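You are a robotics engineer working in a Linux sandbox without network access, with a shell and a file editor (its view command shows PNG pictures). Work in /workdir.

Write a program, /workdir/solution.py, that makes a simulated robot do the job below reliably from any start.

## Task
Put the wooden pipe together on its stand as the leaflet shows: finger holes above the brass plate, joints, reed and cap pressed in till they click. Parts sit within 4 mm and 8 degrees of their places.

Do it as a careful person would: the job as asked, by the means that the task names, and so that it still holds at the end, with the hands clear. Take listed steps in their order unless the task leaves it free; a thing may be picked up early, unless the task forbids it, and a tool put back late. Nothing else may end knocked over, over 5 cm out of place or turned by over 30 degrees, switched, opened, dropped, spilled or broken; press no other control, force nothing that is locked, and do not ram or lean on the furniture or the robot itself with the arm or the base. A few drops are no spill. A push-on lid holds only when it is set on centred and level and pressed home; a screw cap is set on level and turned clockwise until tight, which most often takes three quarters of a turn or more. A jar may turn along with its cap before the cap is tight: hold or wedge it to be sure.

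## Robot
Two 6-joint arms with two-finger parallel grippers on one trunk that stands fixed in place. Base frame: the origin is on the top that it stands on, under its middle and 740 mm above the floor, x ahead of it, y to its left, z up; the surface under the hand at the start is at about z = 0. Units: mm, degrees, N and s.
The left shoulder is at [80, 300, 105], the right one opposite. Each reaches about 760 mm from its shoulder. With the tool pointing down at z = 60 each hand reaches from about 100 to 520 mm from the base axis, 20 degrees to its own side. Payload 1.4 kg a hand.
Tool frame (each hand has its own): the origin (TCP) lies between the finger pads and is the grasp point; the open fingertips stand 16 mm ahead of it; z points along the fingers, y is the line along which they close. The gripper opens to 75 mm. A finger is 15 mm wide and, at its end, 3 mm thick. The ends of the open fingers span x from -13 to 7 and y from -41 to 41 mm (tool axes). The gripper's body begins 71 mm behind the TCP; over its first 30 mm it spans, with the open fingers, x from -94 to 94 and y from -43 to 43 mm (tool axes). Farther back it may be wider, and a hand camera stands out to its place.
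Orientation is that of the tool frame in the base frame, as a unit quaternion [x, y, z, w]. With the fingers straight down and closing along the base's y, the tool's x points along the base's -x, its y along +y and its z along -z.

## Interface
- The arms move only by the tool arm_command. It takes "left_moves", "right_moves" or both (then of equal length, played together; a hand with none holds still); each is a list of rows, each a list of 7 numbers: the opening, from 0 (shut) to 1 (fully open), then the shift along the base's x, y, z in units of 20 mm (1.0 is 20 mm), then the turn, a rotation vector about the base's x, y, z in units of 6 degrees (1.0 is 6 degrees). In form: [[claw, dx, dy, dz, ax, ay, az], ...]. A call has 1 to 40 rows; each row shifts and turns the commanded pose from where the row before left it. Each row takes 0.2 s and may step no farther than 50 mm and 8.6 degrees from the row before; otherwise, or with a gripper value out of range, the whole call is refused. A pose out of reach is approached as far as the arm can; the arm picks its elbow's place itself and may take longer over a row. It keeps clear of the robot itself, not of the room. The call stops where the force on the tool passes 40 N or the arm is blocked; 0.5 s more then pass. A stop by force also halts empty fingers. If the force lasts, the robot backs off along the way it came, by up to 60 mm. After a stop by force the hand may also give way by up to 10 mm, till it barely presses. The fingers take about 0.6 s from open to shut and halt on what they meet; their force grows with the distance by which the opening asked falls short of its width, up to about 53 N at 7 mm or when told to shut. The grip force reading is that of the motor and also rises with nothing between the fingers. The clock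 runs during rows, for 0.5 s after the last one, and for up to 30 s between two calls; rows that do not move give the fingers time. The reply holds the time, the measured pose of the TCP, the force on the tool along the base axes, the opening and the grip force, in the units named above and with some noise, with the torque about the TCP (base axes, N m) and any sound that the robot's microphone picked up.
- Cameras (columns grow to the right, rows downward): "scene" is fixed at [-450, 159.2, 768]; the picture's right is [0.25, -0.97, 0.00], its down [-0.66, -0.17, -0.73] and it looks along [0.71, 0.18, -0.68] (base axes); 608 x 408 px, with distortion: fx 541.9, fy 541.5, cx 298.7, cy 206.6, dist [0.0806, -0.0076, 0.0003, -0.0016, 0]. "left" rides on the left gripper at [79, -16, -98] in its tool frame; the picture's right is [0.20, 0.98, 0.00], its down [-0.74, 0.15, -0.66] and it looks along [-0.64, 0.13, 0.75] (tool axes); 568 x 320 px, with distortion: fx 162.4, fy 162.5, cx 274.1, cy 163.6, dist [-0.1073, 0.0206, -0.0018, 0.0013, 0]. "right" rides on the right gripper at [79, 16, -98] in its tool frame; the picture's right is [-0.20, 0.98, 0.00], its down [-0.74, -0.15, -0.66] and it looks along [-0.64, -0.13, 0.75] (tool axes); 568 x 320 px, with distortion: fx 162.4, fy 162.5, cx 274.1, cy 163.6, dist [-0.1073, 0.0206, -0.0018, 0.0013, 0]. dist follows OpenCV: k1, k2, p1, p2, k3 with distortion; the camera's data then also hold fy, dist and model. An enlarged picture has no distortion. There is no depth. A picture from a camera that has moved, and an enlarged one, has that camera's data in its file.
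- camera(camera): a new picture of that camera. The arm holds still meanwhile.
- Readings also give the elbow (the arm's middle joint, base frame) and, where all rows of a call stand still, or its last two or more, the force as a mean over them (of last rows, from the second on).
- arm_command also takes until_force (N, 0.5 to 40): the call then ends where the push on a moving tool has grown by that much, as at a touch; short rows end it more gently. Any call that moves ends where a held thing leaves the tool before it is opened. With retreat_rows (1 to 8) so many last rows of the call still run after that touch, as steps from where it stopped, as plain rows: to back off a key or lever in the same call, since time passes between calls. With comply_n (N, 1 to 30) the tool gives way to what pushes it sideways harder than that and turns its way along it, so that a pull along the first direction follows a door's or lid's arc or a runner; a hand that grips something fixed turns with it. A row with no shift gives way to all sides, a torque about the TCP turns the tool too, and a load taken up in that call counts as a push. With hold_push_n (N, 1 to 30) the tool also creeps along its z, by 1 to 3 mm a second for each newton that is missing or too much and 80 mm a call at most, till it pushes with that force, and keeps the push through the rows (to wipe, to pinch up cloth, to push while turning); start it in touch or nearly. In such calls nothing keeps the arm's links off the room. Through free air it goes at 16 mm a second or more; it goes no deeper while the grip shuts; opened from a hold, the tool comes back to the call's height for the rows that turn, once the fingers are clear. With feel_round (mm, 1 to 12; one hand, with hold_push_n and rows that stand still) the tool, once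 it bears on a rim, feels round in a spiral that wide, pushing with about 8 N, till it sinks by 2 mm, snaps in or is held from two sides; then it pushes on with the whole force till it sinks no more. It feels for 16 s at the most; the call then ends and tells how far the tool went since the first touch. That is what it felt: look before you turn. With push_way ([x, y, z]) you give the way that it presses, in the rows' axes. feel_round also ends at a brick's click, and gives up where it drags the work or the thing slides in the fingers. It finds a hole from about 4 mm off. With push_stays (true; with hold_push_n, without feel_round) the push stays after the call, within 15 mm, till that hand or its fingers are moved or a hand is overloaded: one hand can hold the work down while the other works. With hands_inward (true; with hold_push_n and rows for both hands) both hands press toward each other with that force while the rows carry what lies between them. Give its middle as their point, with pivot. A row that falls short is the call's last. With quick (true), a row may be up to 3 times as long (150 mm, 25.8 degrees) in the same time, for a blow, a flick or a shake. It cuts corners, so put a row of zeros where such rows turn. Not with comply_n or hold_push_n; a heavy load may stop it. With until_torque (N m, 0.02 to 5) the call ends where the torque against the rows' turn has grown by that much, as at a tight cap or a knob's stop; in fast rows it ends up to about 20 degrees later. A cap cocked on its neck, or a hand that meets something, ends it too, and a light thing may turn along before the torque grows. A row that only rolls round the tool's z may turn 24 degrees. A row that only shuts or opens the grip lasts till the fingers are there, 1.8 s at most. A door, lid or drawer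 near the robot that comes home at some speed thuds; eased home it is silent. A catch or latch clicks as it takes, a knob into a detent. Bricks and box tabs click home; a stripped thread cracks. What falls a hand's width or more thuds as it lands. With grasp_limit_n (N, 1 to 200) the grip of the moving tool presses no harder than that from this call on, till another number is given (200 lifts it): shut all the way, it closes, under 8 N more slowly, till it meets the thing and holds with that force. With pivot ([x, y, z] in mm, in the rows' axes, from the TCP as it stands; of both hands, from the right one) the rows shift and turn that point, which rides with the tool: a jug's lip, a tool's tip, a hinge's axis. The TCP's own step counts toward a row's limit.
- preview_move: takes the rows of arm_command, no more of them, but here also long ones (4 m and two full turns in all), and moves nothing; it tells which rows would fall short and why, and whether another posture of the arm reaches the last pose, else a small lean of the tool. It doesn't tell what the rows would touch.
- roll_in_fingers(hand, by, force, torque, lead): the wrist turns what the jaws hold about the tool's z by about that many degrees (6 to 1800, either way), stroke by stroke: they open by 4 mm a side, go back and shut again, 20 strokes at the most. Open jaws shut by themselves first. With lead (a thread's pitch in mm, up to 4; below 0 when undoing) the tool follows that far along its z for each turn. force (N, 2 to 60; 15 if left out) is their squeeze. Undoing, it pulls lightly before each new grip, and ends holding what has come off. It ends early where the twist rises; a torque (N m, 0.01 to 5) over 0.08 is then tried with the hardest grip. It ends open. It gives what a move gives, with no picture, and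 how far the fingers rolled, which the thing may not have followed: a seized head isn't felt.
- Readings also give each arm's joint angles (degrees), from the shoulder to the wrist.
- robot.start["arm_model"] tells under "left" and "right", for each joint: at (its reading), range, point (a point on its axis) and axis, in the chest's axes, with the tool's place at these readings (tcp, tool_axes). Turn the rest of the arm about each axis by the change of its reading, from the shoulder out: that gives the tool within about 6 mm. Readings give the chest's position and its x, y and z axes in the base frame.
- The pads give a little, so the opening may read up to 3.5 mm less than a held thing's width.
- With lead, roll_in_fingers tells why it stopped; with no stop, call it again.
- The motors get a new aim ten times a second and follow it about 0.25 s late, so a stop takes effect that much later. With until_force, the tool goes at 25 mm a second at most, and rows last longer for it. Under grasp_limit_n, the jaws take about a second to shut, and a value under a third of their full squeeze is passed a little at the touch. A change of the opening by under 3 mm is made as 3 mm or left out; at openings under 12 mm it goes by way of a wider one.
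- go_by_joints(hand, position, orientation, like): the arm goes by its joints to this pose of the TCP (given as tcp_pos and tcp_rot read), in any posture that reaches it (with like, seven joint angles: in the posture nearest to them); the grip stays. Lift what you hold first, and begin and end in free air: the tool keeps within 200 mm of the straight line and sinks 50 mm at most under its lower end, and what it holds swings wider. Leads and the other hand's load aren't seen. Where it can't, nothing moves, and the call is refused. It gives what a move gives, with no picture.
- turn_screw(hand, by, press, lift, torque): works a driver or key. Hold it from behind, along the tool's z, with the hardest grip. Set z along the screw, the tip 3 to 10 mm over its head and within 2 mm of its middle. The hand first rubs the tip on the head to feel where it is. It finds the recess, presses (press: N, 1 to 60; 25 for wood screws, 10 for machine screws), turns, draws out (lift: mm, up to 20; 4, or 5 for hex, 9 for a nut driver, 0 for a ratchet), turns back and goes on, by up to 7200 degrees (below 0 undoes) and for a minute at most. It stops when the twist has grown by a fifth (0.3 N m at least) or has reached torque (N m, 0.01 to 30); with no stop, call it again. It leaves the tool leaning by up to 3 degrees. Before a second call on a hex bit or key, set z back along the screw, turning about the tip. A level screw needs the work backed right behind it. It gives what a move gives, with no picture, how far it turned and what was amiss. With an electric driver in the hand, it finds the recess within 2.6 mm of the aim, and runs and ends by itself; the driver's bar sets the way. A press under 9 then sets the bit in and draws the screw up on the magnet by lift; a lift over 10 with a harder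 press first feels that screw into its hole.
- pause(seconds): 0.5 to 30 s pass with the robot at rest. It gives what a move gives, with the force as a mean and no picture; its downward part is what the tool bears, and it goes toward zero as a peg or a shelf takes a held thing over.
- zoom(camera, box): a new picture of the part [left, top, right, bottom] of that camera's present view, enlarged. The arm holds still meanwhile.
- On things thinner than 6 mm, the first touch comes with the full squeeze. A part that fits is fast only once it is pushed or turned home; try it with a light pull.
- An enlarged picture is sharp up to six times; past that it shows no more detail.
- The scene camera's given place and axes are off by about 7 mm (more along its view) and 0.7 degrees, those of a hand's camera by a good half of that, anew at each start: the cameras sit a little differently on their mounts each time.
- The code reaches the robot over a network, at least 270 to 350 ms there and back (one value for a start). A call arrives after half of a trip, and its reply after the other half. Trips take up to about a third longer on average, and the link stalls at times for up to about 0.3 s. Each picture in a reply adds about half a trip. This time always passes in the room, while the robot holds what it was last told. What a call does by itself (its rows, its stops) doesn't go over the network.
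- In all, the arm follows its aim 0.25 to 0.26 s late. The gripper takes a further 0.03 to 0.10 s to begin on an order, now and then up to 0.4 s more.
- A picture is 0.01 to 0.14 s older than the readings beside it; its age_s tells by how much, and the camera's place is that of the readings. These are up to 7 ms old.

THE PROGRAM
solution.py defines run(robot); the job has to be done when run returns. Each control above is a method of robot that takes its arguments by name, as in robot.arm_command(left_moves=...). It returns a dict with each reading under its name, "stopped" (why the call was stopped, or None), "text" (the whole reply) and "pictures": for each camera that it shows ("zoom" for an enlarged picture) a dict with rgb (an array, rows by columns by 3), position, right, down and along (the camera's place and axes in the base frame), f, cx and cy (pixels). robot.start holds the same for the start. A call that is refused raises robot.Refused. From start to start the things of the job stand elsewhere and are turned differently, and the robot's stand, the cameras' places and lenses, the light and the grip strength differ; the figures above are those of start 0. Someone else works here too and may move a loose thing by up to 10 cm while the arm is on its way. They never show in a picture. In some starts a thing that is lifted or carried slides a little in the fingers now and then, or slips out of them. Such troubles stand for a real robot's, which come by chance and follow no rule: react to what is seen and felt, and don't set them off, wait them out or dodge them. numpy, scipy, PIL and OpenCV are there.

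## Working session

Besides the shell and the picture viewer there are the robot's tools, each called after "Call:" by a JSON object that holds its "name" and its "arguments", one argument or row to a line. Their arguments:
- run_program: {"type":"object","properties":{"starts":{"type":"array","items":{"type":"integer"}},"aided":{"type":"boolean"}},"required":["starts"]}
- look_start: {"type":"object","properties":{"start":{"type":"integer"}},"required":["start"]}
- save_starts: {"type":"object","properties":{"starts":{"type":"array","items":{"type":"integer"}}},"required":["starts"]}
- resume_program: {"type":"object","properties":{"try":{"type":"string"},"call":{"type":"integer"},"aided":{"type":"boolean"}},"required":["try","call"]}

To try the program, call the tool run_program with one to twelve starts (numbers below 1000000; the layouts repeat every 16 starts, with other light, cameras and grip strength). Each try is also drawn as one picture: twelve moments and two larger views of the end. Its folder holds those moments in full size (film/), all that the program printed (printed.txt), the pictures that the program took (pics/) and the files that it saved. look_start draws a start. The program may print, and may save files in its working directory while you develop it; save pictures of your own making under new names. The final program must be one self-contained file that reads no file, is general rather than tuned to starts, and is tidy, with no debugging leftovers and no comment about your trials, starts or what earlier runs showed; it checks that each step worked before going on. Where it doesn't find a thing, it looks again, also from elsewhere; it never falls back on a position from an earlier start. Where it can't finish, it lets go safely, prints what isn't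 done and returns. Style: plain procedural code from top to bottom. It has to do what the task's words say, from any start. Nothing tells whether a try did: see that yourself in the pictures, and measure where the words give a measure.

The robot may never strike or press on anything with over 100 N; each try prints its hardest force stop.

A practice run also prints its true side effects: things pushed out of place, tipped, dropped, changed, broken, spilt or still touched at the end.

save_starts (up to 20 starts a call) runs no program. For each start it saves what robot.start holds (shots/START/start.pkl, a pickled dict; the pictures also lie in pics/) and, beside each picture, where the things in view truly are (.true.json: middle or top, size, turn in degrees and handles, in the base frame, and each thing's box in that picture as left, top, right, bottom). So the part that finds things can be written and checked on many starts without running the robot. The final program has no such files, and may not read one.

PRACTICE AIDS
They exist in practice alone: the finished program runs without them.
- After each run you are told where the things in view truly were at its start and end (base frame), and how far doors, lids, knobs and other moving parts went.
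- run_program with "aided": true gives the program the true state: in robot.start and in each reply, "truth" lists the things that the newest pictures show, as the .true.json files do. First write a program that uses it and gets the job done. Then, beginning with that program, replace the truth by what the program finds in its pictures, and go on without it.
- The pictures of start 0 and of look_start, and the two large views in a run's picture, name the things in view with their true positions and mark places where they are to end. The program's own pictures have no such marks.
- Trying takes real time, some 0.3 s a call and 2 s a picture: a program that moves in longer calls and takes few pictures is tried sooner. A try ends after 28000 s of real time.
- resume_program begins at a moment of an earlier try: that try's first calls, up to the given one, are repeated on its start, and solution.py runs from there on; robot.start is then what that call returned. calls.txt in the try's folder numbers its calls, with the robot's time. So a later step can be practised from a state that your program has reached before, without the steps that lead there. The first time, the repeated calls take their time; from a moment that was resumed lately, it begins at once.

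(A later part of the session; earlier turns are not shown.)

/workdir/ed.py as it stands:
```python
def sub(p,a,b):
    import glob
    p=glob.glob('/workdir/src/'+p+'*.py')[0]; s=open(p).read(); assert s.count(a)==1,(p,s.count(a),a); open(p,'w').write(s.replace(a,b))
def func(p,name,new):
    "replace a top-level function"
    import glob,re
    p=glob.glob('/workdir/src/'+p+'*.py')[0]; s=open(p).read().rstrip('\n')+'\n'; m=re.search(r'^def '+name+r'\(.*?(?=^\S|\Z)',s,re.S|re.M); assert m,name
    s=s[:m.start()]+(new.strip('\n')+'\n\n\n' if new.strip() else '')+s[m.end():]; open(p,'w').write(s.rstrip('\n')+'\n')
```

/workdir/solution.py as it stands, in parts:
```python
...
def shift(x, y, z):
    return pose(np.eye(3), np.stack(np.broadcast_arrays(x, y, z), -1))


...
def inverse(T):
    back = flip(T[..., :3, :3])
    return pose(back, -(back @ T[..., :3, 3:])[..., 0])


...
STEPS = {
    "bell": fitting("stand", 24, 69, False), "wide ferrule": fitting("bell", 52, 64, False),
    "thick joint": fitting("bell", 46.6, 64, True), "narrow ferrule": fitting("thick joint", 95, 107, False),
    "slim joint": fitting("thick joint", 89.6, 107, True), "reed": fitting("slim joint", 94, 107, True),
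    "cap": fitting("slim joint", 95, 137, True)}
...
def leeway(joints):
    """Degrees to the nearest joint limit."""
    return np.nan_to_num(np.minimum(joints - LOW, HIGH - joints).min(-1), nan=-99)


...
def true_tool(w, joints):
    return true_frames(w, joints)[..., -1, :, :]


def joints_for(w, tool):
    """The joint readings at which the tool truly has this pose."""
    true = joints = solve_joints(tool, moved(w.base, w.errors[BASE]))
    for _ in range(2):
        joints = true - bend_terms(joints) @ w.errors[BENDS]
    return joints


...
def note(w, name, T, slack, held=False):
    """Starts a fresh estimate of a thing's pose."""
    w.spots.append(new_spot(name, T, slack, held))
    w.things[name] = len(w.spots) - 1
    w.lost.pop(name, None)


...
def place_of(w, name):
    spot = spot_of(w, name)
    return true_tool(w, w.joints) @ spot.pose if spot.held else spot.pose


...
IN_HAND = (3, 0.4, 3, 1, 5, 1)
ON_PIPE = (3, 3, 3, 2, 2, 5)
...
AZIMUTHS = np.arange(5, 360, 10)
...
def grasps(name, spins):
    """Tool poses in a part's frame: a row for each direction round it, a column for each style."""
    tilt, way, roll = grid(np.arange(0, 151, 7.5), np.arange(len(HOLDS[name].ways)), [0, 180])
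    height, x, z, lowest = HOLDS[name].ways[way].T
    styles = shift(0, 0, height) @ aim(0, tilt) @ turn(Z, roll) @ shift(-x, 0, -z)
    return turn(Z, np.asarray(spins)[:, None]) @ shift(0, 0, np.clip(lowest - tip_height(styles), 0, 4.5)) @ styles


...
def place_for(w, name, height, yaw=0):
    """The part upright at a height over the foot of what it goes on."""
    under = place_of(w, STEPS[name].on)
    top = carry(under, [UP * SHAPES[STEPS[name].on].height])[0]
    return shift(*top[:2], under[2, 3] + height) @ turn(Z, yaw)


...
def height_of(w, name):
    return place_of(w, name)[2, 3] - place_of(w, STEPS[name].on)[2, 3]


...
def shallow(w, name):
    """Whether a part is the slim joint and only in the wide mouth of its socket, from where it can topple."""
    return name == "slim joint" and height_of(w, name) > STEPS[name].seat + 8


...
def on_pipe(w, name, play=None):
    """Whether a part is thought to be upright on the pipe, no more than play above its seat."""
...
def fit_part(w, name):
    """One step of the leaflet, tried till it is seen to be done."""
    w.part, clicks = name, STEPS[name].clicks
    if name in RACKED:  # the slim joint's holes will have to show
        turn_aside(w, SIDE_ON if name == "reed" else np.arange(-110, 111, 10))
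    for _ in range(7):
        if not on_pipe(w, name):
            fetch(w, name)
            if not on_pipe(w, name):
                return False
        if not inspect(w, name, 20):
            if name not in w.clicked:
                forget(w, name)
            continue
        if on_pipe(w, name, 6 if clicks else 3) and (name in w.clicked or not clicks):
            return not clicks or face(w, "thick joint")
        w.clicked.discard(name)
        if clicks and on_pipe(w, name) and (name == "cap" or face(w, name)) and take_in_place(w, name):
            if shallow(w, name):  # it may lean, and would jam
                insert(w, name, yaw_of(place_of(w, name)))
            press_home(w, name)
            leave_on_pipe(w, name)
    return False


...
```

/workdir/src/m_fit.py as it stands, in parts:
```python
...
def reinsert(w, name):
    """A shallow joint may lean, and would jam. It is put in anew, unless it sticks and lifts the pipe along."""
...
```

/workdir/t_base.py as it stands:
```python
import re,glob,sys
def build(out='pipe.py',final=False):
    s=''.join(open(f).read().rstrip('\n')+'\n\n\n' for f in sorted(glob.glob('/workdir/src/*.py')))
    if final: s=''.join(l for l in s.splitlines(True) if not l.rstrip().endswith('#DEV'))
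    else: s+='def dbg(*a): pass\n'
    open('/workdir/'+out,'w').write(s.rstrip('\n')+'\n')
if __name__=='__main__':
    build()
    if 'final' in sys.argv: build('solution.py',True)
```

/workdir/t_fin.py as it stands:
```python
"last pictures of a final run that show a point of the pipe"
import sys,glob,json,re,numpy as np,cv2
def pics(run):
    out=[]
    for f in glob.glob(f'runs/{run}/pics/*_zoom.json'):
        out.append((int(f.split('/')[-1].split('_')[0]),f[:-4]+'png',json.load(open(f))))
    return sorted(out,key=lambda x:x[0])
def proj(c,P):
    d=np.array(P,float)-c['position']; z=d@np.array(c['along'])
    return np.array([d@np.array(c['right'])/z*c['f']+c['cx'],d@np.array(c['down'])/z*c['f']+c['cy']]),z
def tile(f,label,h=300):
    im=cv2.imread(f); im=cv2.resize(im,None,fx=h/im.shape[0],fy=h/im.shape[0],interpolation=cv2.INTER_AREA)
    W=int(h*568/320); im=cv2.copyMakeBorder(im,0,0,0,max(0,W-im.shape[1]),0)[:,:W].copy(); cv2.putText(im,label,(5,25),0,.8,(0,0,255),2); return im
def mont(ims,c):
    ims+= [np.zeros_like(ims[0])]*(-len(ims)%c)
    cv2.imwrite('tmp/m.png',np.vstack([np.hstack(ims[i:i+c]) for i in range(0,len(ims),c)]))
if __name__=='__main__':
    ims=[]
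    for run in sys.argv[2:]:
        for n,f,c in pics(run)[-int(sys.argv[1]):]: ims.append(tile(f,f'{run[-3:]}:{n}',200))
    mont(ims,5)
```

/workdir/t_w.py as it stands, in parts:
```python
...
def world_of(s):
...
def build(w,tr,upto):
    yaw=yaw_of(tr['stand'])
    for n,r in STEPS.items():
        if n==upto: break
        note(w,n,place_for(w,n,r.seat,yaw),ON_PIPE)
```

View /workdir/tmp/m.png

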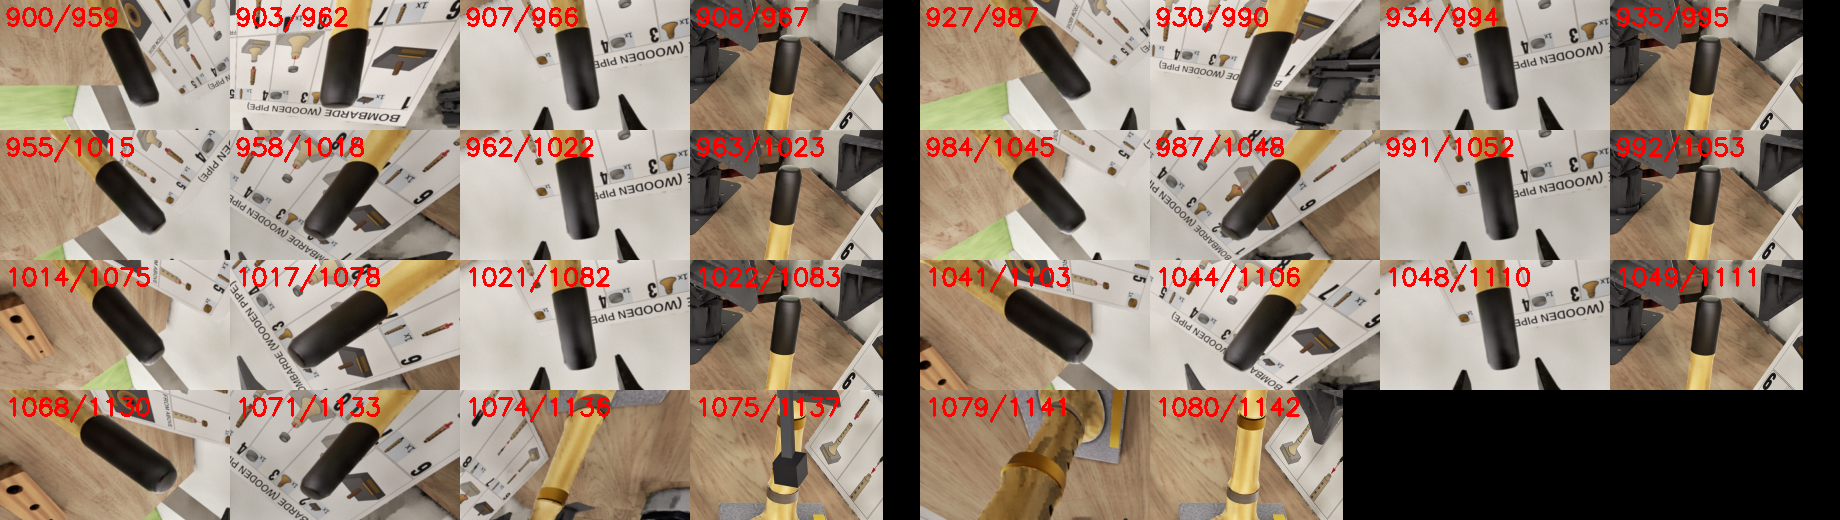

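```bash
cd /workdir && python3 - <<'E'
from ed import *
sub('m_','''        if on_pipe(w, name, 6 if clicks else 3) and (name in w.clicked or not clicks):''','''        sunk = STEPS[name].seat - height_of(w, name)
        if sunk > 4 and on_pipe(w, name):  # what it goes on was last seen while it was lifted along
            note(w, STEPS[name].on, shift(0, 0, -sunk) @ place_of(w, STEPS[name].on), ON_PIPE)
        if on_pipe(w, name, 6 if clicks else 3) and (name in w.clicked or not clicks):''')
E
python3 t_base.py final && python3 t_lint.py; grep -n "forget(\|del w.things" solution.py; grep -n "def observe" -A22 solution.py; diff tmp/final_034.py solution.py
cat > t_c336.py <<'E'
from t_w import *
import solution as S
w,tr=world_of(0); build(w,tr,'slim joint'); n='slim joint'; w.clicked=set()
note(w,n,place_for(w,n,STEPS[n].seat+14,0),ON_PIPE)
J=joints_for(w,place_of(w,n)@grasps(n,AZIMUTHS).reshape(-1,4,4)); w.joints=J[leeway(J).argmax()]
note(w,n,inverse(true_tool(w,w.joints))@place_of(w,n),IN_HAND,held=True)
for stuck in (0,1):
    log=[]; th=place_of(w,'thick joint'); j0=w.joints
    def ge(w,t,*a): w.joints=joints_for(w,t); return True
    def ck(w,names): note(w,names[0],shift(0,0,7*stuck)@th,ON_PIPE); return True
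    S.go_exactly=ge; S.check=ck; S.lower=lambda w,t:(ge(w,t),log.append('lower')); S.insert=lambda *a: log.append('insert')
    print(S.shallow(w,n)); S.reinsert(w,n); print(stuck,log,S.height_of(w,n)-STEPS[n].seat); w.joints=j0
note(w,n,place_for(w,n,STEPS[n].seat-9,0),ON_PIPE); w.clicked={n}; S.inspect=lambda *a: True; S.turn_aside=lambda *a: None; S.face=lambda *a: True
print(S.fit_part(w,n),S.height_of(w,n))
E
OMP_NUM_THREADS=1 python3 t_c336.py
```

```text
unused globals {'run'}
unused attr prior
[] 2187 lines False False
1407:def forget(w, name):
1411:    del w.things[name]
1805:        forget(w, name)
1819:                forget(w, name)
1981:        forget(w, name)
1989:            forget(w, name)
1999:            forget(w, name)
2046:                forget(w, name)
2120:        forget(w, "leaflet")
2148:                forget(w, name)
1145:def observe(w, pic):
1146-    """Refines the estimate with the known things that show, and gives their names."""
1147-    seen = []
1148-    for name in 2 * sorted(w.things, key=lambda name: (name == "leaflet", name != "stand", -SHAPES[name].size)):
1149-        expected, spread = expect(w, pic, spot_of(w, name))
1150-        points, _, share = shown_edges(w, pic, name, expected)
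1151-        if name in seen or share < 0.25 or SHAPES[name].size * pic.focal < 12 * np.linalg.norm(expected[:3, 3]):
1152-            continue
1153-        if swim(pic, expected, spread, carry(expected, points).mean(0)) < (35 if name == "leaflet" else 14):
1154-            fit = fit_outline(w, pic, name, expected, spread)
1155-        else:
1156-            fit = refind(w, pic, name, expected, spread) if name not in ("leaflet", "rack") else None
1157-        if quality(fit) > 0.8:
1158-            record(w, name, fit)
1159-            seen.append(name)
1160-            adjust(w)
1161-    return seen
1162-
1163-
1164-def best_of(fits, least):
1165-    fits = [fit for fit in fits if fit and fit.colour > 0.2 and fit.merit > least]
1166-    return max(fits, key=lambda fit: fit.merit, default=None)
1167-
1607,1608c1607,1610
<     floor, border = max(0, corners[:, 2].min()), ConvexHull(w.table).equations
<     pushes = ring(1, 0, 24)[:, None] * np.arange(0, 141, 10)[:, None]
---
>     feet = np.r_[corners_of(w, "stand"), carry(place_of(w, "leaflet"), on_board([-212, 212], [0]))]
>     floor, border = max(0, corners[:, 2].min()), ConvexHull(np.r_[w.table, feet[:, :2]]).equations
>     ways = bearing(T[:3, Z]) + np.r_[np.arange(0, 360, 15), -5, 5, 175, 185]
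>     pushes = turn(Z, ways)[:, None, :3, X] * np.arange(0, 141, 10)[:, None]
1614,1616c1616,1618
<     gain = np.where(passing > min(passing[0, 0], 1) - 1.5, gain - gain[0, 0], -np.inf)
<     count, draw = 300, w.random.uniform
<     for i in np.argsort(-gain.max(1))[:(gain.max(1) > 5).sum()]:
---
>     gain = np.where(passing > min(passing[0, 0], 1) - 2.5, gain - gain[0, 0], -np.inf)
>     count, draw = 800, w.random.uniform
>     for i in np.argsort(-gain.max(1))[:(gain.max(1) > 3).sum()]:
1620,1621c1622,1625
<         behind = ((middle - corners) @ unit(push)).max() + draw(6, 25, (count, 1))
<         tools[:, :2, 3] += (middle - behind * unit(push))[:, :2]
---
>         axes = turn(Z, ways[i])[:2, :2]
>         length, width = ((middle - corners)[:, :2] @ axes).max(0)
>         behind, aside = draw(6, length + 25, count), draw(-0.6, 0.6, count)
>         tools[:, :2, 3] += middle[:2] + np.c_[-behind, aside * width] @ axes.T
1625,1626c1629,1630
<         tools, joints = (a[..., leeway(joints).min(0) > 3, :] for a in (tools.reshape(-1, 16), joints))
<         if len(tools):
---
>         reached = leeway(joints).min(0) > 3
>         if reached.any():
1627a1632
>             tools, joints, astray = tools[reached], joints[:, reached], (behind / 3 + 12 * np.abs(aside))[reached]
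1629c1634,1635
<             merit = np.where((tips > 0.5) & (rest > 1), np.minimum(rest, 12) - 20 * tools[:, 10], -np.inf)
---
>             merit = np.minimum(rest, 12) + np.minimum(tips, 4) - 20 * tools[:, 2, 2] - astray
>             merit[(tips < 0.5) | (rest < 1)] = -np.inf
1631c1637
<                 return tools[merit.argmax()].reshape(4, 4), push + 15 * unit(push)
---
>                 return tools[merit.argmax()], push + 15 * unit(push)
1709c1715
<     return name == "slim joint" and height_of(w, name) > STEPS[name].seat + 8
---
>     return name == "slim joint" and height_of(w, name) > STEPS[name].seat + 11
1715c1721
<         bear_down(w, 7, height_of(w, name) - STEPS[name].seat - 6)
---
>         bear_down(w, 7, height_of(w, name) - STEPS[name].seat - 8)
1730a1737,1748
> def reinsert(w, name):
>     """A shallow joint may lean, and would jam. It is put in anew, unless it sticks and lifts the pipe along."""
>     on, tool = STEPS[name].on, true_tool(w, w.joints)
>     under = place_of(w, on)
>     go_exactly(w, shift(0, 0, 7) @ tool, 4)
>     if check(w, [on]) and gap(place_of(w, on), under)[Z] > 3.5:
>         lower(w, tool)
>         note(w, on, under, ON_PIPE)
>     else:
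>         insert(w, name, yaw_of(place_of(w, name)))
> 
> 
1950c1968
<     """Whether a part is thought to be upright on the pipe, no more than play above its seat."""
---
>     """Whether a part is thought to be upright on the pipe, within play of its seat."""
1955c1973
<     return np.linalg.norm(miss[:2]) < 13 and -4 < miss[2] < play and T[2, 2] > 0.95
---
>     return np.linalg.norm(miss[:2]) < 13 and -max(4, play) < miss[2] < play and T[2, 2] > 0.95
2029a2048,2050
>         sunk = STEPS[name].seat - height_of(w, name)
>         if sunk > 4 and on_pipe(w, name):  # what it goes on was last seen while it was lifted along
>             note(w, STEPS[name].on, shift(0, 0, -sunk) @ place_of(w, STEPS[name].on), ON_PIPE)
2034,2035c2055,2056
<             if shallow(w, name):  # it may lean, and would jam
<                 insert(w, name, yaw_of(place_of(w, name)))
---
>             if shallow(w, name):
>                 reinsert(w, name)
True
0 ['insert'] 20.999889055581377
True
1 ['lower'] 13.999894057857716
True 89.6
```

```bash
cd /workdir && rm -rf tmp/src_035 && cp -r src tmp/src_035 && cp solution.py tmp/final_035.py && python3 -c "import solution"
```

```text
(no output)
```

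Call:
{"name": "run_program", "arguments": {
  "starts": [337,338,339,340,341,342,343,344,345,346]
}}

```text
start 337: the program ran to its end; ended at 1203 s after 813 calls; force stops 0; side effects: none; picture: runs/035_start337/film.png
truly, at the start (base frame, mm): pipe stand middle [402.0, 575.0, 34.0], turned 90.0 degrees; pipe bell middle [368.0, 230.0, 32.0], turned -168.0 degrees; wide ferrule middle [572.0, 417.0, 6.0], turned 179.0 degrees; narrow ferrule middle [145.0, 347.0, 6.0], turned -37.0 degrees; thick pipe joint middle [236.0, 436.0, 15.0], turned 35.0 degrees; slim pipe joint middle [138.0, 113.0, 61.0], turned -147.0 degrees; reed cap middle [237.0, 293.0, 12.0], turned -134.0 degrees; leaflet middle [524.0, 63.0, 133.0], turned -138.0 degrees; joint rack middle [138.0, 113.0, 12.0], turned -112.0 degrees
truly, at the end (base frame, mm): pipe stand middle [402.0, 575.0, 34.0], turned 90.0 degrees; pipe bell middle [402.0, 574.0, 56.0], turned -162.0 degrees; wide ferrule middle [402.0, 574.0, 82.0], turned 172.0 degrees; narrow ferrule middle [402.0, 574.0, 172.0], turned 7.0 degrees; thick pipe joint middle [402.0, 574.0, 125.0], turned 89.0 degrees; slim pipe joint middle [402.0, 574.0, 215.0], turned 88.0 degrees; reed cap middle [402.0, 574.0, 283.0], turned -145.0 degrees; leaflet middle [524.0, 63.0, 133.0], turned -138.0 degrees; joint rack middle [138.0, 113.0, 12.0], turned -112.0 degrees
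The narrow ferrule slipped out of the fingers.
The pipe is together.

start 338: the program ran to its end; ended at 1294 s after 818 calls; force stops 0; side effects: none; picture: runs/035_start338/film.png
truly, at the start (base frame, mm): pipe stand middle [388.0, 554.0, 34.0], turned 116.0 degrees; pipe bell middle [550.0, 459.0, 32.0], turned -20.0 degrees; wide ferrule middle [571.0, 596.0, 6.0], turned -138.0 degrees; narrow ferrule middle [312.0, 202.0, 6.0], turned -99.0 degrees; thick pipe joint middle [290.0, 420.0, 15.0], turned -110.0 degrees; slim pipe joint middle [135.0, 110.0, 61.0], turned -179.0 degrees; reed cap middle [223.0, 392.0, 12.0], turned -126.0 degrees; leaflet middle [453.0, 61.0, 133.0], turned -124.0 degrees; joint rack middle [135.0, 110.0, 12.0], turned -144.0 degrees
truly, at the end (base frame, mm): pipe stand middle [388.0, 554.0, 34.0], turned 116.0 degrees; pipe bell middle [387.0, 553.0, 56.0], turned -91.0 degrees; wide ferrule middle [388.0, 553.0, 82.0], turned 118.0 degrees; narrow ferrule middle [388.0, 553.0, 172.0], turned -39.0 degrees; thick pipe joint middle [387.0, 553.0, 125.0], turned 115.0 degrees; slim pipe joint middle [388.0, 553.0, 215.0], turned 116.0 degrees; reed cap middle [388.0, 553.0, 283.0], turned -141.0 degrees; leaflet middle [453.0, 61.0, 133.0], turned -124.0 degrees; joint rack middle [135.0, 110.0, 12.0], turned -144.0 degrees
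The pipe is together.

start 339: the program ran to its end; ended at 1572 s after 998 calls; force stops 0; side effects: none; picture: runs/035_start339/film.png
truly, at the start (base frame, mm): pipe stand middle [228.0, -342.0, 34.0], turned 116.0 degrees; pipe bell middle [317.0, -223.0, 32.0], turned 18.0 degrees; wide ferrule middle [65.0, -137.0, 6.0], turned -154.0 degrees; narrow ferrule middle [71.0, 48.0, 6.0], turned -19.0 degrees; thick pipe joint middle [372.0, -577.0, 15.0], turned -137.0 degrees; slim pipe joint middle [448.0, -406.0, 61.0], turned -43.0 degrees; cane reed middle [506.0, -414.0, 33.0], turned -8.0 degrees; reed cap middle [204.0, -181.0, 12.0], turned 30.0 degrees; leaflet middle [415.0, -14.0, 133.0], turned -34.0 degrees; joint rack middle [448.0, -406.0, 12.0], turned -8.0 degrees
truly, at the end (base frame, mm): pipe stand middle [262.0, -357.0, 34.0], turned 117.0 degrees; pipe bell middle [261.0, -357.0, 56.0], turned -44.0 degrees; wide ferrule middle [261.0, -356.0, 82.0], turned 108.0 degrees; narrow ferrule middle [260.0, -357.0, 172.0], turned 89.0 degrees; thick pipe joint middle [261.0, -357.0, 125.0], turned 116.0 degrees; slim pipe joint middle [261.0, -357.0, 215.0], turned 116.0 degrees; reed cap middle [262.0, -357.0, 283.0], turned 154.0 degrees; joint rack middle [448.0, -406.0, 12.0], turned -8.0 degrees; leaflet middle [415.0, -14.0, 133.0], turned -34.0 degrees
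The pipe is together.

start 340: the program ran to its end; ended at 1516 s after 935 calls; force stops 0; side effects: none; picture: runs/035_start340/film.png
truly, at the start (base frame, mm): pipe stand middle [260.0, 452.0, 34.0], turned -48.0 degrees; pipe bell middle [394.0, 618.0, 32.0], turned -116.0 degrees; wide ferrule middle [495.0, 403.0, 6.0], turned 13.0 degrees; narrow ferrule middle [391.0, 466.0, 6.0], turned 112.0 degrees; thick pipe joint middle [302.0, 248.0, 15.0], turned 131.0 degrees; slim pipe joint middle [156.0, 201.0, 61.0], turned -134.0 degrees; cane reed middle [147.0, 144.0, 33.0], turned -99.0 degrees; reed cap middle [423.0, 351.0, 12.0], turned 85.0 degrees; joint rack middle [156.0, 201.0, 12.0], turned -99.0 degrees; leaflet middle [540.0, 73.0, 133.0], turned -125.0 degrees
truly, at the end (base frame, mm): pipe stand middle [260.0, 452.0, 34.0], turned -48.0 degrees; pipe bell middle [260.0, 452.0, 56.0], turned 24.0 degrees; wide ferrule middle [259.0, 452.0, 82.0], turned -176.0 degrees; narrow ferrule middle [260.0, 452.0, 172.0], turned 111.0 degrees; thick pipe joint middle [260.0, 452.0, 125.0], turned -49.0 degrees; slim pipe joint middle [260.0, 452.0, 215.0], turned -52.0 degrees; cane reed middle [260.0, 451.0, 277.0], turned -50.0 degrees; reed cap middle [261.0, 451.0, 283.0], turned -123.0 degrees; leaflet middle [540.0, 73.0, 133.0], turned -125.0 degrees
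The pipe is together.

start 341: the program ran to its end; ended at 1359 s after 887 calls; force stops 0; side effects: none; picture: runs/035_start341/film.png
truly, at the start (base frame, mm): pipe stand middle [222.0, -395.0, 34.0], turned 1.0 degrees; pipe bell middle [367.0, -245.0, 32.0], turned -37.0 degrees; wide ferrule middle [16.0, -134.0, 6.0], turned 84.0 degrees; narrow ferrule middle [260.0, -251.0, 6.0], turned 77.0 degrees; thick pipe joint middle [463.0, -549.0, 15.0], turned 77.0 degrees; slim pipe joint middle [526.0, -494.0, 61.0], turned -77.0 degrees; cane reed middle [569.0, -533.0, 33.0], turned -42.0 degrees; reed cap middle [415.0, -319.0, 12.0], turned 160.0 degrees; joint rack middle [526.0, -494.0, 12.0], turned -42.0 degrees; leaflet middle [499.0, -82.0, 133.0], turned -61.0 degrees
truly, at the end (base frame, mm): pipe stand middle [258.0, -417.0, 34.0], turned 1.0 degrees; pipe bell middle [258.0, -417.0, 56.0], turned 39.0 degrees; wide ferrule middle [259.0, -417.0, 82.0], turned 90.0 degrees; thick pipe joint middle [259.0, -417.0, 125.0], turned -1.0 degrees; slim pipe joint middle [259.0, -417.0, 215.0], turned -1.0 degrees; cane reed middle [259.0, -416.0, 277.0], turned -2.0 degrees; reed cap middle [259.0, -416.0, 283.0], turned 178.0 degrees; joint rack middle [529.0, -493.0, 12.0], turned -41.0 degrees; leaflet middle [499.0, -82.0, 133.0], turned -61.0 degrees
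The pipe is together.

start 342: the program ran to its end; ended at 1415 s after 1043 calls; force stops 0; side effects: none; picture: runs/035_start342/film.png
truly, at the start (base frame, mm): pipe stand middle [494.0, -307.0, 34.0], turned 127.0 degrees; pipe bell middle [354.0, -213.0, 32.0], turned 79.0 degrees; wide ferrule middle [138.0, -196.0, 6.0], turned -155.0 degrees; narrow ferrule middle [140.0, -397.0, 6.0], turned -71.0 degrees; thick pipe joint middle [290.0, -64.0, 15.0], turned 61.0 degrees; slim pipe joint middle [375.0, -498.0, 61.0], turned -73.0 degrees; cane reed middle [420.0, -534.0, 33.0], turned -38.0 degrees; reed cap middle [254.0, -294.0, 12.0], turned 126.0 degrees; joint rack middle [375.0, -498.0, 12.0], turned -38.0 degrees; leaflet middle [542.0, -70.0, 133.0], turned -47.0 degrees
truly, at the end (base frame, mm): pipe stand middle [494.0, -306.0, 34.0], turned 127.0 degrees; pipe bell middle [494.0, -306.0, 56.0], turned 71.0 degrees; wide ferrule middle [495.0, -306.0, 82.0], turned -164.0 degrees; narrow ferrule middle [495.0, -306.0, 172.0], turned 119.0 degrees; thick pipe joint middle [495.0, -306.0, 125.0], turned 129.0 degrees; slim pipe joint middle [495.0, -305.0, 215.0], turned 126.0 degrees; reed cap middle [495.0, -305.0, 283.0], turned 159.0 degrees; leaflet middle [542.0, -70.0, 133.0], turned -47.0 degrees
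The pipe is together.

start 343: the program ran to its end; ended at 1228 s after 812 calls; force stops 0; side effects: none; picture: runs/035_start343/film.png
truly, at the start (base frame, mm): pipe stand middle [344.0, -194.0, 34.0], turned 119.0 degrees; pipe bell middle [287.0, -377.0, 32.0], turned -31.0 degrees; wide ferrule middle [134.0, -80.0, 6.0], turned -75.0 degrees; narrow ferrule middle [341.0, -525.0, 6.0], turned -126.0 degrees; thick pipe joint middle [189.0, -473.0, 15.0], turned 93.0 degrees; slim pipe joint middle [490.0, -494.0, 61.0], turned -93.0 degrees; cane reed middle [521.0, -543.0, 33.0], turned -58.0 degrees; reed cap middle [218.0, -261.0, 12.0], turned -92.0 degrees; joint rack middle [490.0, -494.0, 12.0], turned -58.0 degrees; leaflet middle [515.0, -68.0, 133.0], turned -46.0 degrees
truly, at the end (base frame, mm): pipe stand middle [344.0, -194.0, 34.0], turned 119.0 degrees; pipe bell middle [344.0, -194.0, 56.0], turned -28.0 degrees; wide ferrule middle [343.0, -194.0, 82.0], turned -139.0 degrees; narrow ferrule middle [342.0, -194.0, 172.0], turned -49.0 degrees; thick pipe joint middle [343.0, -194.0, 125.0], turned 120.0 degrees; slim pipe joint middle [343.0, -195.0, 215.0], turned 121.0 degrees; reed cap middle [342.0, -196.0, 283.0], turned -164.0 degrees; leaflet middle [515.0, -68.0, 133.0], turned -46.0 degrees
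The pipe is together.

start 344: the program ran to its end; ended at 1082 s after 775 calls; force stops 0; side effects: none; picture: runs/035_start344/film.png
truly, at the start (base frame, mm): pipe stand middle [299.0, -243.0, 34.0], turned 28.0 degrees; pipe bell middle [201.0, -113.0, 32.0], turned -172.0 degrees; wide ferrule middle [148.0, -184.0, 6.0], turned 116.0 degrees; narrow ferrule middle [355.0, -99.0, 6.0], turned -47.0 degrees; thick pipe joint middle [197.0, -354.0, 15.0], turned 101.0 degrees; slim pipe joint middle [379.0, -453.0, 61.0], turned -78.0 degrees; cane reed middle [422.0, -493.0, 33.0], turned -43.0 degrees; reed cap middle [313.0, -575.0, 12.0], turned 156.0 degrees; joint rack middle [379.0, -453.0, 12.0], turned -43.0 degrees; leaflet middle [560.0, -63.0, 133.0], turned -44.0 degrees
truly, at the end (base frame, mm): pipe stand middle [300.0, -243.0, 34.0], turned 28.0 degrees; pipe bell middle [300.0, -243.0, 56.0], turned 74.0 degrees; wide ferrule middle [299.0, -243.0, 82.0], turned 53.0 degrees; narrow ferrule middle [300.0, -244.0, 172.0], turned -70.0 degrees; thick pipe joint middle [300.0, -243.0, 125.0], turned 28.0 degrees; slim pipe joint middle [300.0, -244.0, 215.0], turned 31.0 degrees; reed cap middle [299.0, -246.0, 283.0], turned -174.0 degrees; joint rack middle [379.0, -454.0, 12.0], turned -43.0 degrees; leaflet middle [560.0, -63.0, 133.0], turned -44.0 degrees
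The pipe is together.

start 345: the program ran to its end; ended at 1281 s after 903 calls; force stops 0; side effects: none; picture: runs/035_start345/film.png
truly, at the start (base frame, mm): pipe stand middle [277.0, -254.0, 34.0], turned 155.0 degrees; pipe bell middle [202.0, -112.0, 32.0], turned -83.0 degrees; wide ferrule middle [137.0, -226.0, 6.0], turned 33.0 degrees; narrow ferrule middle [76.0, -82.0, 6.0], turned -136.0 degrees; thick pipe joint middle [336.0, -591.0, 15.0], turned -140.0 degrees; slim pipe joint middle [496.0, -382.0, 61.0], turned -110.0 degrees; cane reed middle [511.0, -438.0, 33.0], turned -75.0 degrees; reed cap middle [19.0, -128.0, 12.0], turned -39.0 degrees; joint rack middle [496.0, -382.0, 12.0], turned -75.0 degrees; leaflet middle [500.0, -123.0, 133.0], turned -47.0 degrees
truly, at the end (base frame, mm): pipe stand middle [316.0, -246.0, 34.0], turned 155.0 degrees; pipe bell middle [315.0, -246.0, 56.0], turned -178.0 degrees; wide ferrule middle [315.0, -246.0, 82.0], turned -81.0 degrees; narrow ferrule middle [315.0, -245.0, 172.0], turned -43.0 degrees; thick pipe joint middle [315.0, -246.0, 125.0], turned 155.0 degrees; slim pipe joint middle [315.0, -246.0, 215.0], turned 155.0 degrees; reed cap middle [315.0, -246.0, 283.0], turned 166.0 degrees; leaflet middle [500.0, -123.0, 133.0], turned -47.0 degrees
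The pipe is together.

start 346: the program ran to its end; ended at 1288 s after 914 calls; force stops 0; side effects: none; picture: runs/035_start346/film.png
truly, at the start (base frame, mm): pipe stand middle [416.0, -286.0, 34.0], turned 42.0 degrees; pipe bell middle [217.0, -183.0, 32.0], turned -12.0 degrees; wide ferrule middle [86.0, -117.0, 6.0], turned 56.0 degrees; narrow ferrule middle [208.0, -341.0, 6.0], turned -37.0 degrees; thick pipe joint middle [465.0, -659.0, 15.0], turned -20.0 degrees; slim pipe joint middle [497.0, -456.0, 61.0], turned -72.0 degrees; cane reed middle [543.0, -491.0, 33.0], turned -37.0 degrees; reed cap middle [362.0, -466.0, 12.0], turned -137.0 degrees; joint rack middle [497.0, -456.0, 12.0], turned -37.0 degrees; leaflet middle [534.0, -92.0, 133.0], turned -47.0 degrees
truly, at the end (base frame, mm): pipe stand middle [417.0, -286.0, 34.0], turned 42.0 degrees; pipe bell middle [416.0, -286.0, 56.0], turned 149.0 degrees; wide ferrule middle [416.0, -285.0, 82.0], turned -174.0 degrees; narrow ferrule middle [417.0, -286.0, 172.0], turned 40.0 degrees; thick pipe joint middle [416.0, -286.0, 125.0], turned 41.0 degrees; slim pipe joint middle [417.0, -285.0, 215.0], turned 39.0 degrees; cane reed middle [417.0, -285.0, 277.0], turned 42.0 degrees; reed cap middle [417.0, -285.0, 283.0], turned -153.0 degrees; joint rack middle [497.0, -456.0, 12.0], turned -36.0 degrees; leaflet middle [534.0, -92.0, 133.0], turned -47.0 degrees
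The pipe is together.
```

```bash
cd /workdir; cat t_fin4.py; cmp solution.py tmp/final_035.py && cmp solution.py runs/035_start346/solution.py && echo same; OMP_NUM_THREADS=1 python3 t_fin4.py 035 337:402,574,90 338:388,553,116 339:262,-357,117 340:260,452,-48 341:259,-417,1 342:495,-305,127 343:343,-195,119 344:300,-244,28 345:315,-246,155 346:417,-285,42; cp tmp/m.png tmp/m1.png; python3 t_fin.py 5 035_start{337,338,339,340,341,342,343,344,345,346}
```

```text
"overlay of a rightly turned reed (green) on the last picture that shows all of it: python3 t_fin4.py RUN start:x,y,yaw ..."
from t_fin import *
from scipy.spatial import ConvexHull
def blade(yaw):
    p=np.array([(a*x,b*y,z) for x,y,z in ((3.8,0,26),(0,2.8,26),(5.6,0,33.8),(0,1.6,33.8),(5.9,0,43),(0,.6,43)) for a in(1,-1) for b in(1,-1)])
    c,s=np.cos(np.radians(yaw)),np.sin(np.radians(yaw)); return p@np.array([[c,s,0],[-s,c,0],[0,0,1]])
body=np.array([(r*np.cos(a),r*np.sin(a),z) for r,z in((4.75,13),(4.75,22.2),(3.2,26)) for a in np.linspace(0,6.28,24)])
ims=[]
for arg in sys.argv[2:]:
    s,v=arg.split(':'); x,y,yaw,*pick=map(float,v.split(',')); base=np.array([x,y,255.5]); best=None
    for n,f,c in pics(f'{sys.argv[1]}_start{s}')[::-1]:
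        uv,z=proj(c,base+[0,0,19])
        if not(0<z<260 and np.abs(uv-[284,160]).max()<170 and 43*c['f']/z>70) or (pick and n!=pick[0]): continue
        im=cv2.imread(f); g=im.astype(int); k=c['f']/z
        m=((g[...,1]>g[...,2]*1.7+4)&(g[...,1]>g[...,0]*1.05)&(g[...,0]>g[...,2])).astype(np.uint8); m=cv2.morphologyEx(m,cv2.MORPH_OPEN,np.ones((5,5)))
        N,lab,st,cen=cv2.connectedComponentsWithStats(m)
        ok=[i for i in range(1,N) if 70*k*k<st[i,4]<190*k*k and np.linalg.norm(cen[i]-uv)<25*k]
        if not ok: continue
        at=cen[ok[0]]; tip=at+proj(c,base+[0,0,38])[0]-uv
        if not(0<tip[0]<568 and 0<tip[1]<320) or g[int(tip[1])-3:int(tip[1])+4,int(tip[0])-8:int(tip[0])+9,2].max()<70: continue
        best=n,im,c,k,at,uv; break
    if not best: print(s,'none'); continue
    n,im,c,k,at,uv=best; mid=at+proj(c,base+[0,0,27])[0]-uv; S=7/k
    M=np.array([[S,0,150-S*mid[0]],[0,S,150-S*mid[1]]]); raw=cv2.warpAffine(im,M,(300,300),flags=cv2.INTER_CUBIC); raw=(255*(raw/255)**.7).astype(np.uint8); out=np.full((300,150,3),255,np.uint8)
    for P in(body,blade(yaw)):
        q=np.array([proj(c,base+p)[0] for p in P])+at-uv; q=q@M[:,:2].T+M[:,2]-[75,0]; cv2.polylines(out,[q[ConvexHull(q).vertices].astype(int)],True,(0,130,0),1,cv2.LINE_AA)
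    az=np.degrees(np.arctan2(c['position'][1]-y,c['position'][0]-x))-(yaw-90)
    t=np.hstack([raw,out]); cv2.putText(t,f'{s}:{n} az{(az+90)%180-90:.0f}',(5,20),0,.7,(0,0,255),2); ims.append(t)
mont(ims,4)
same
```

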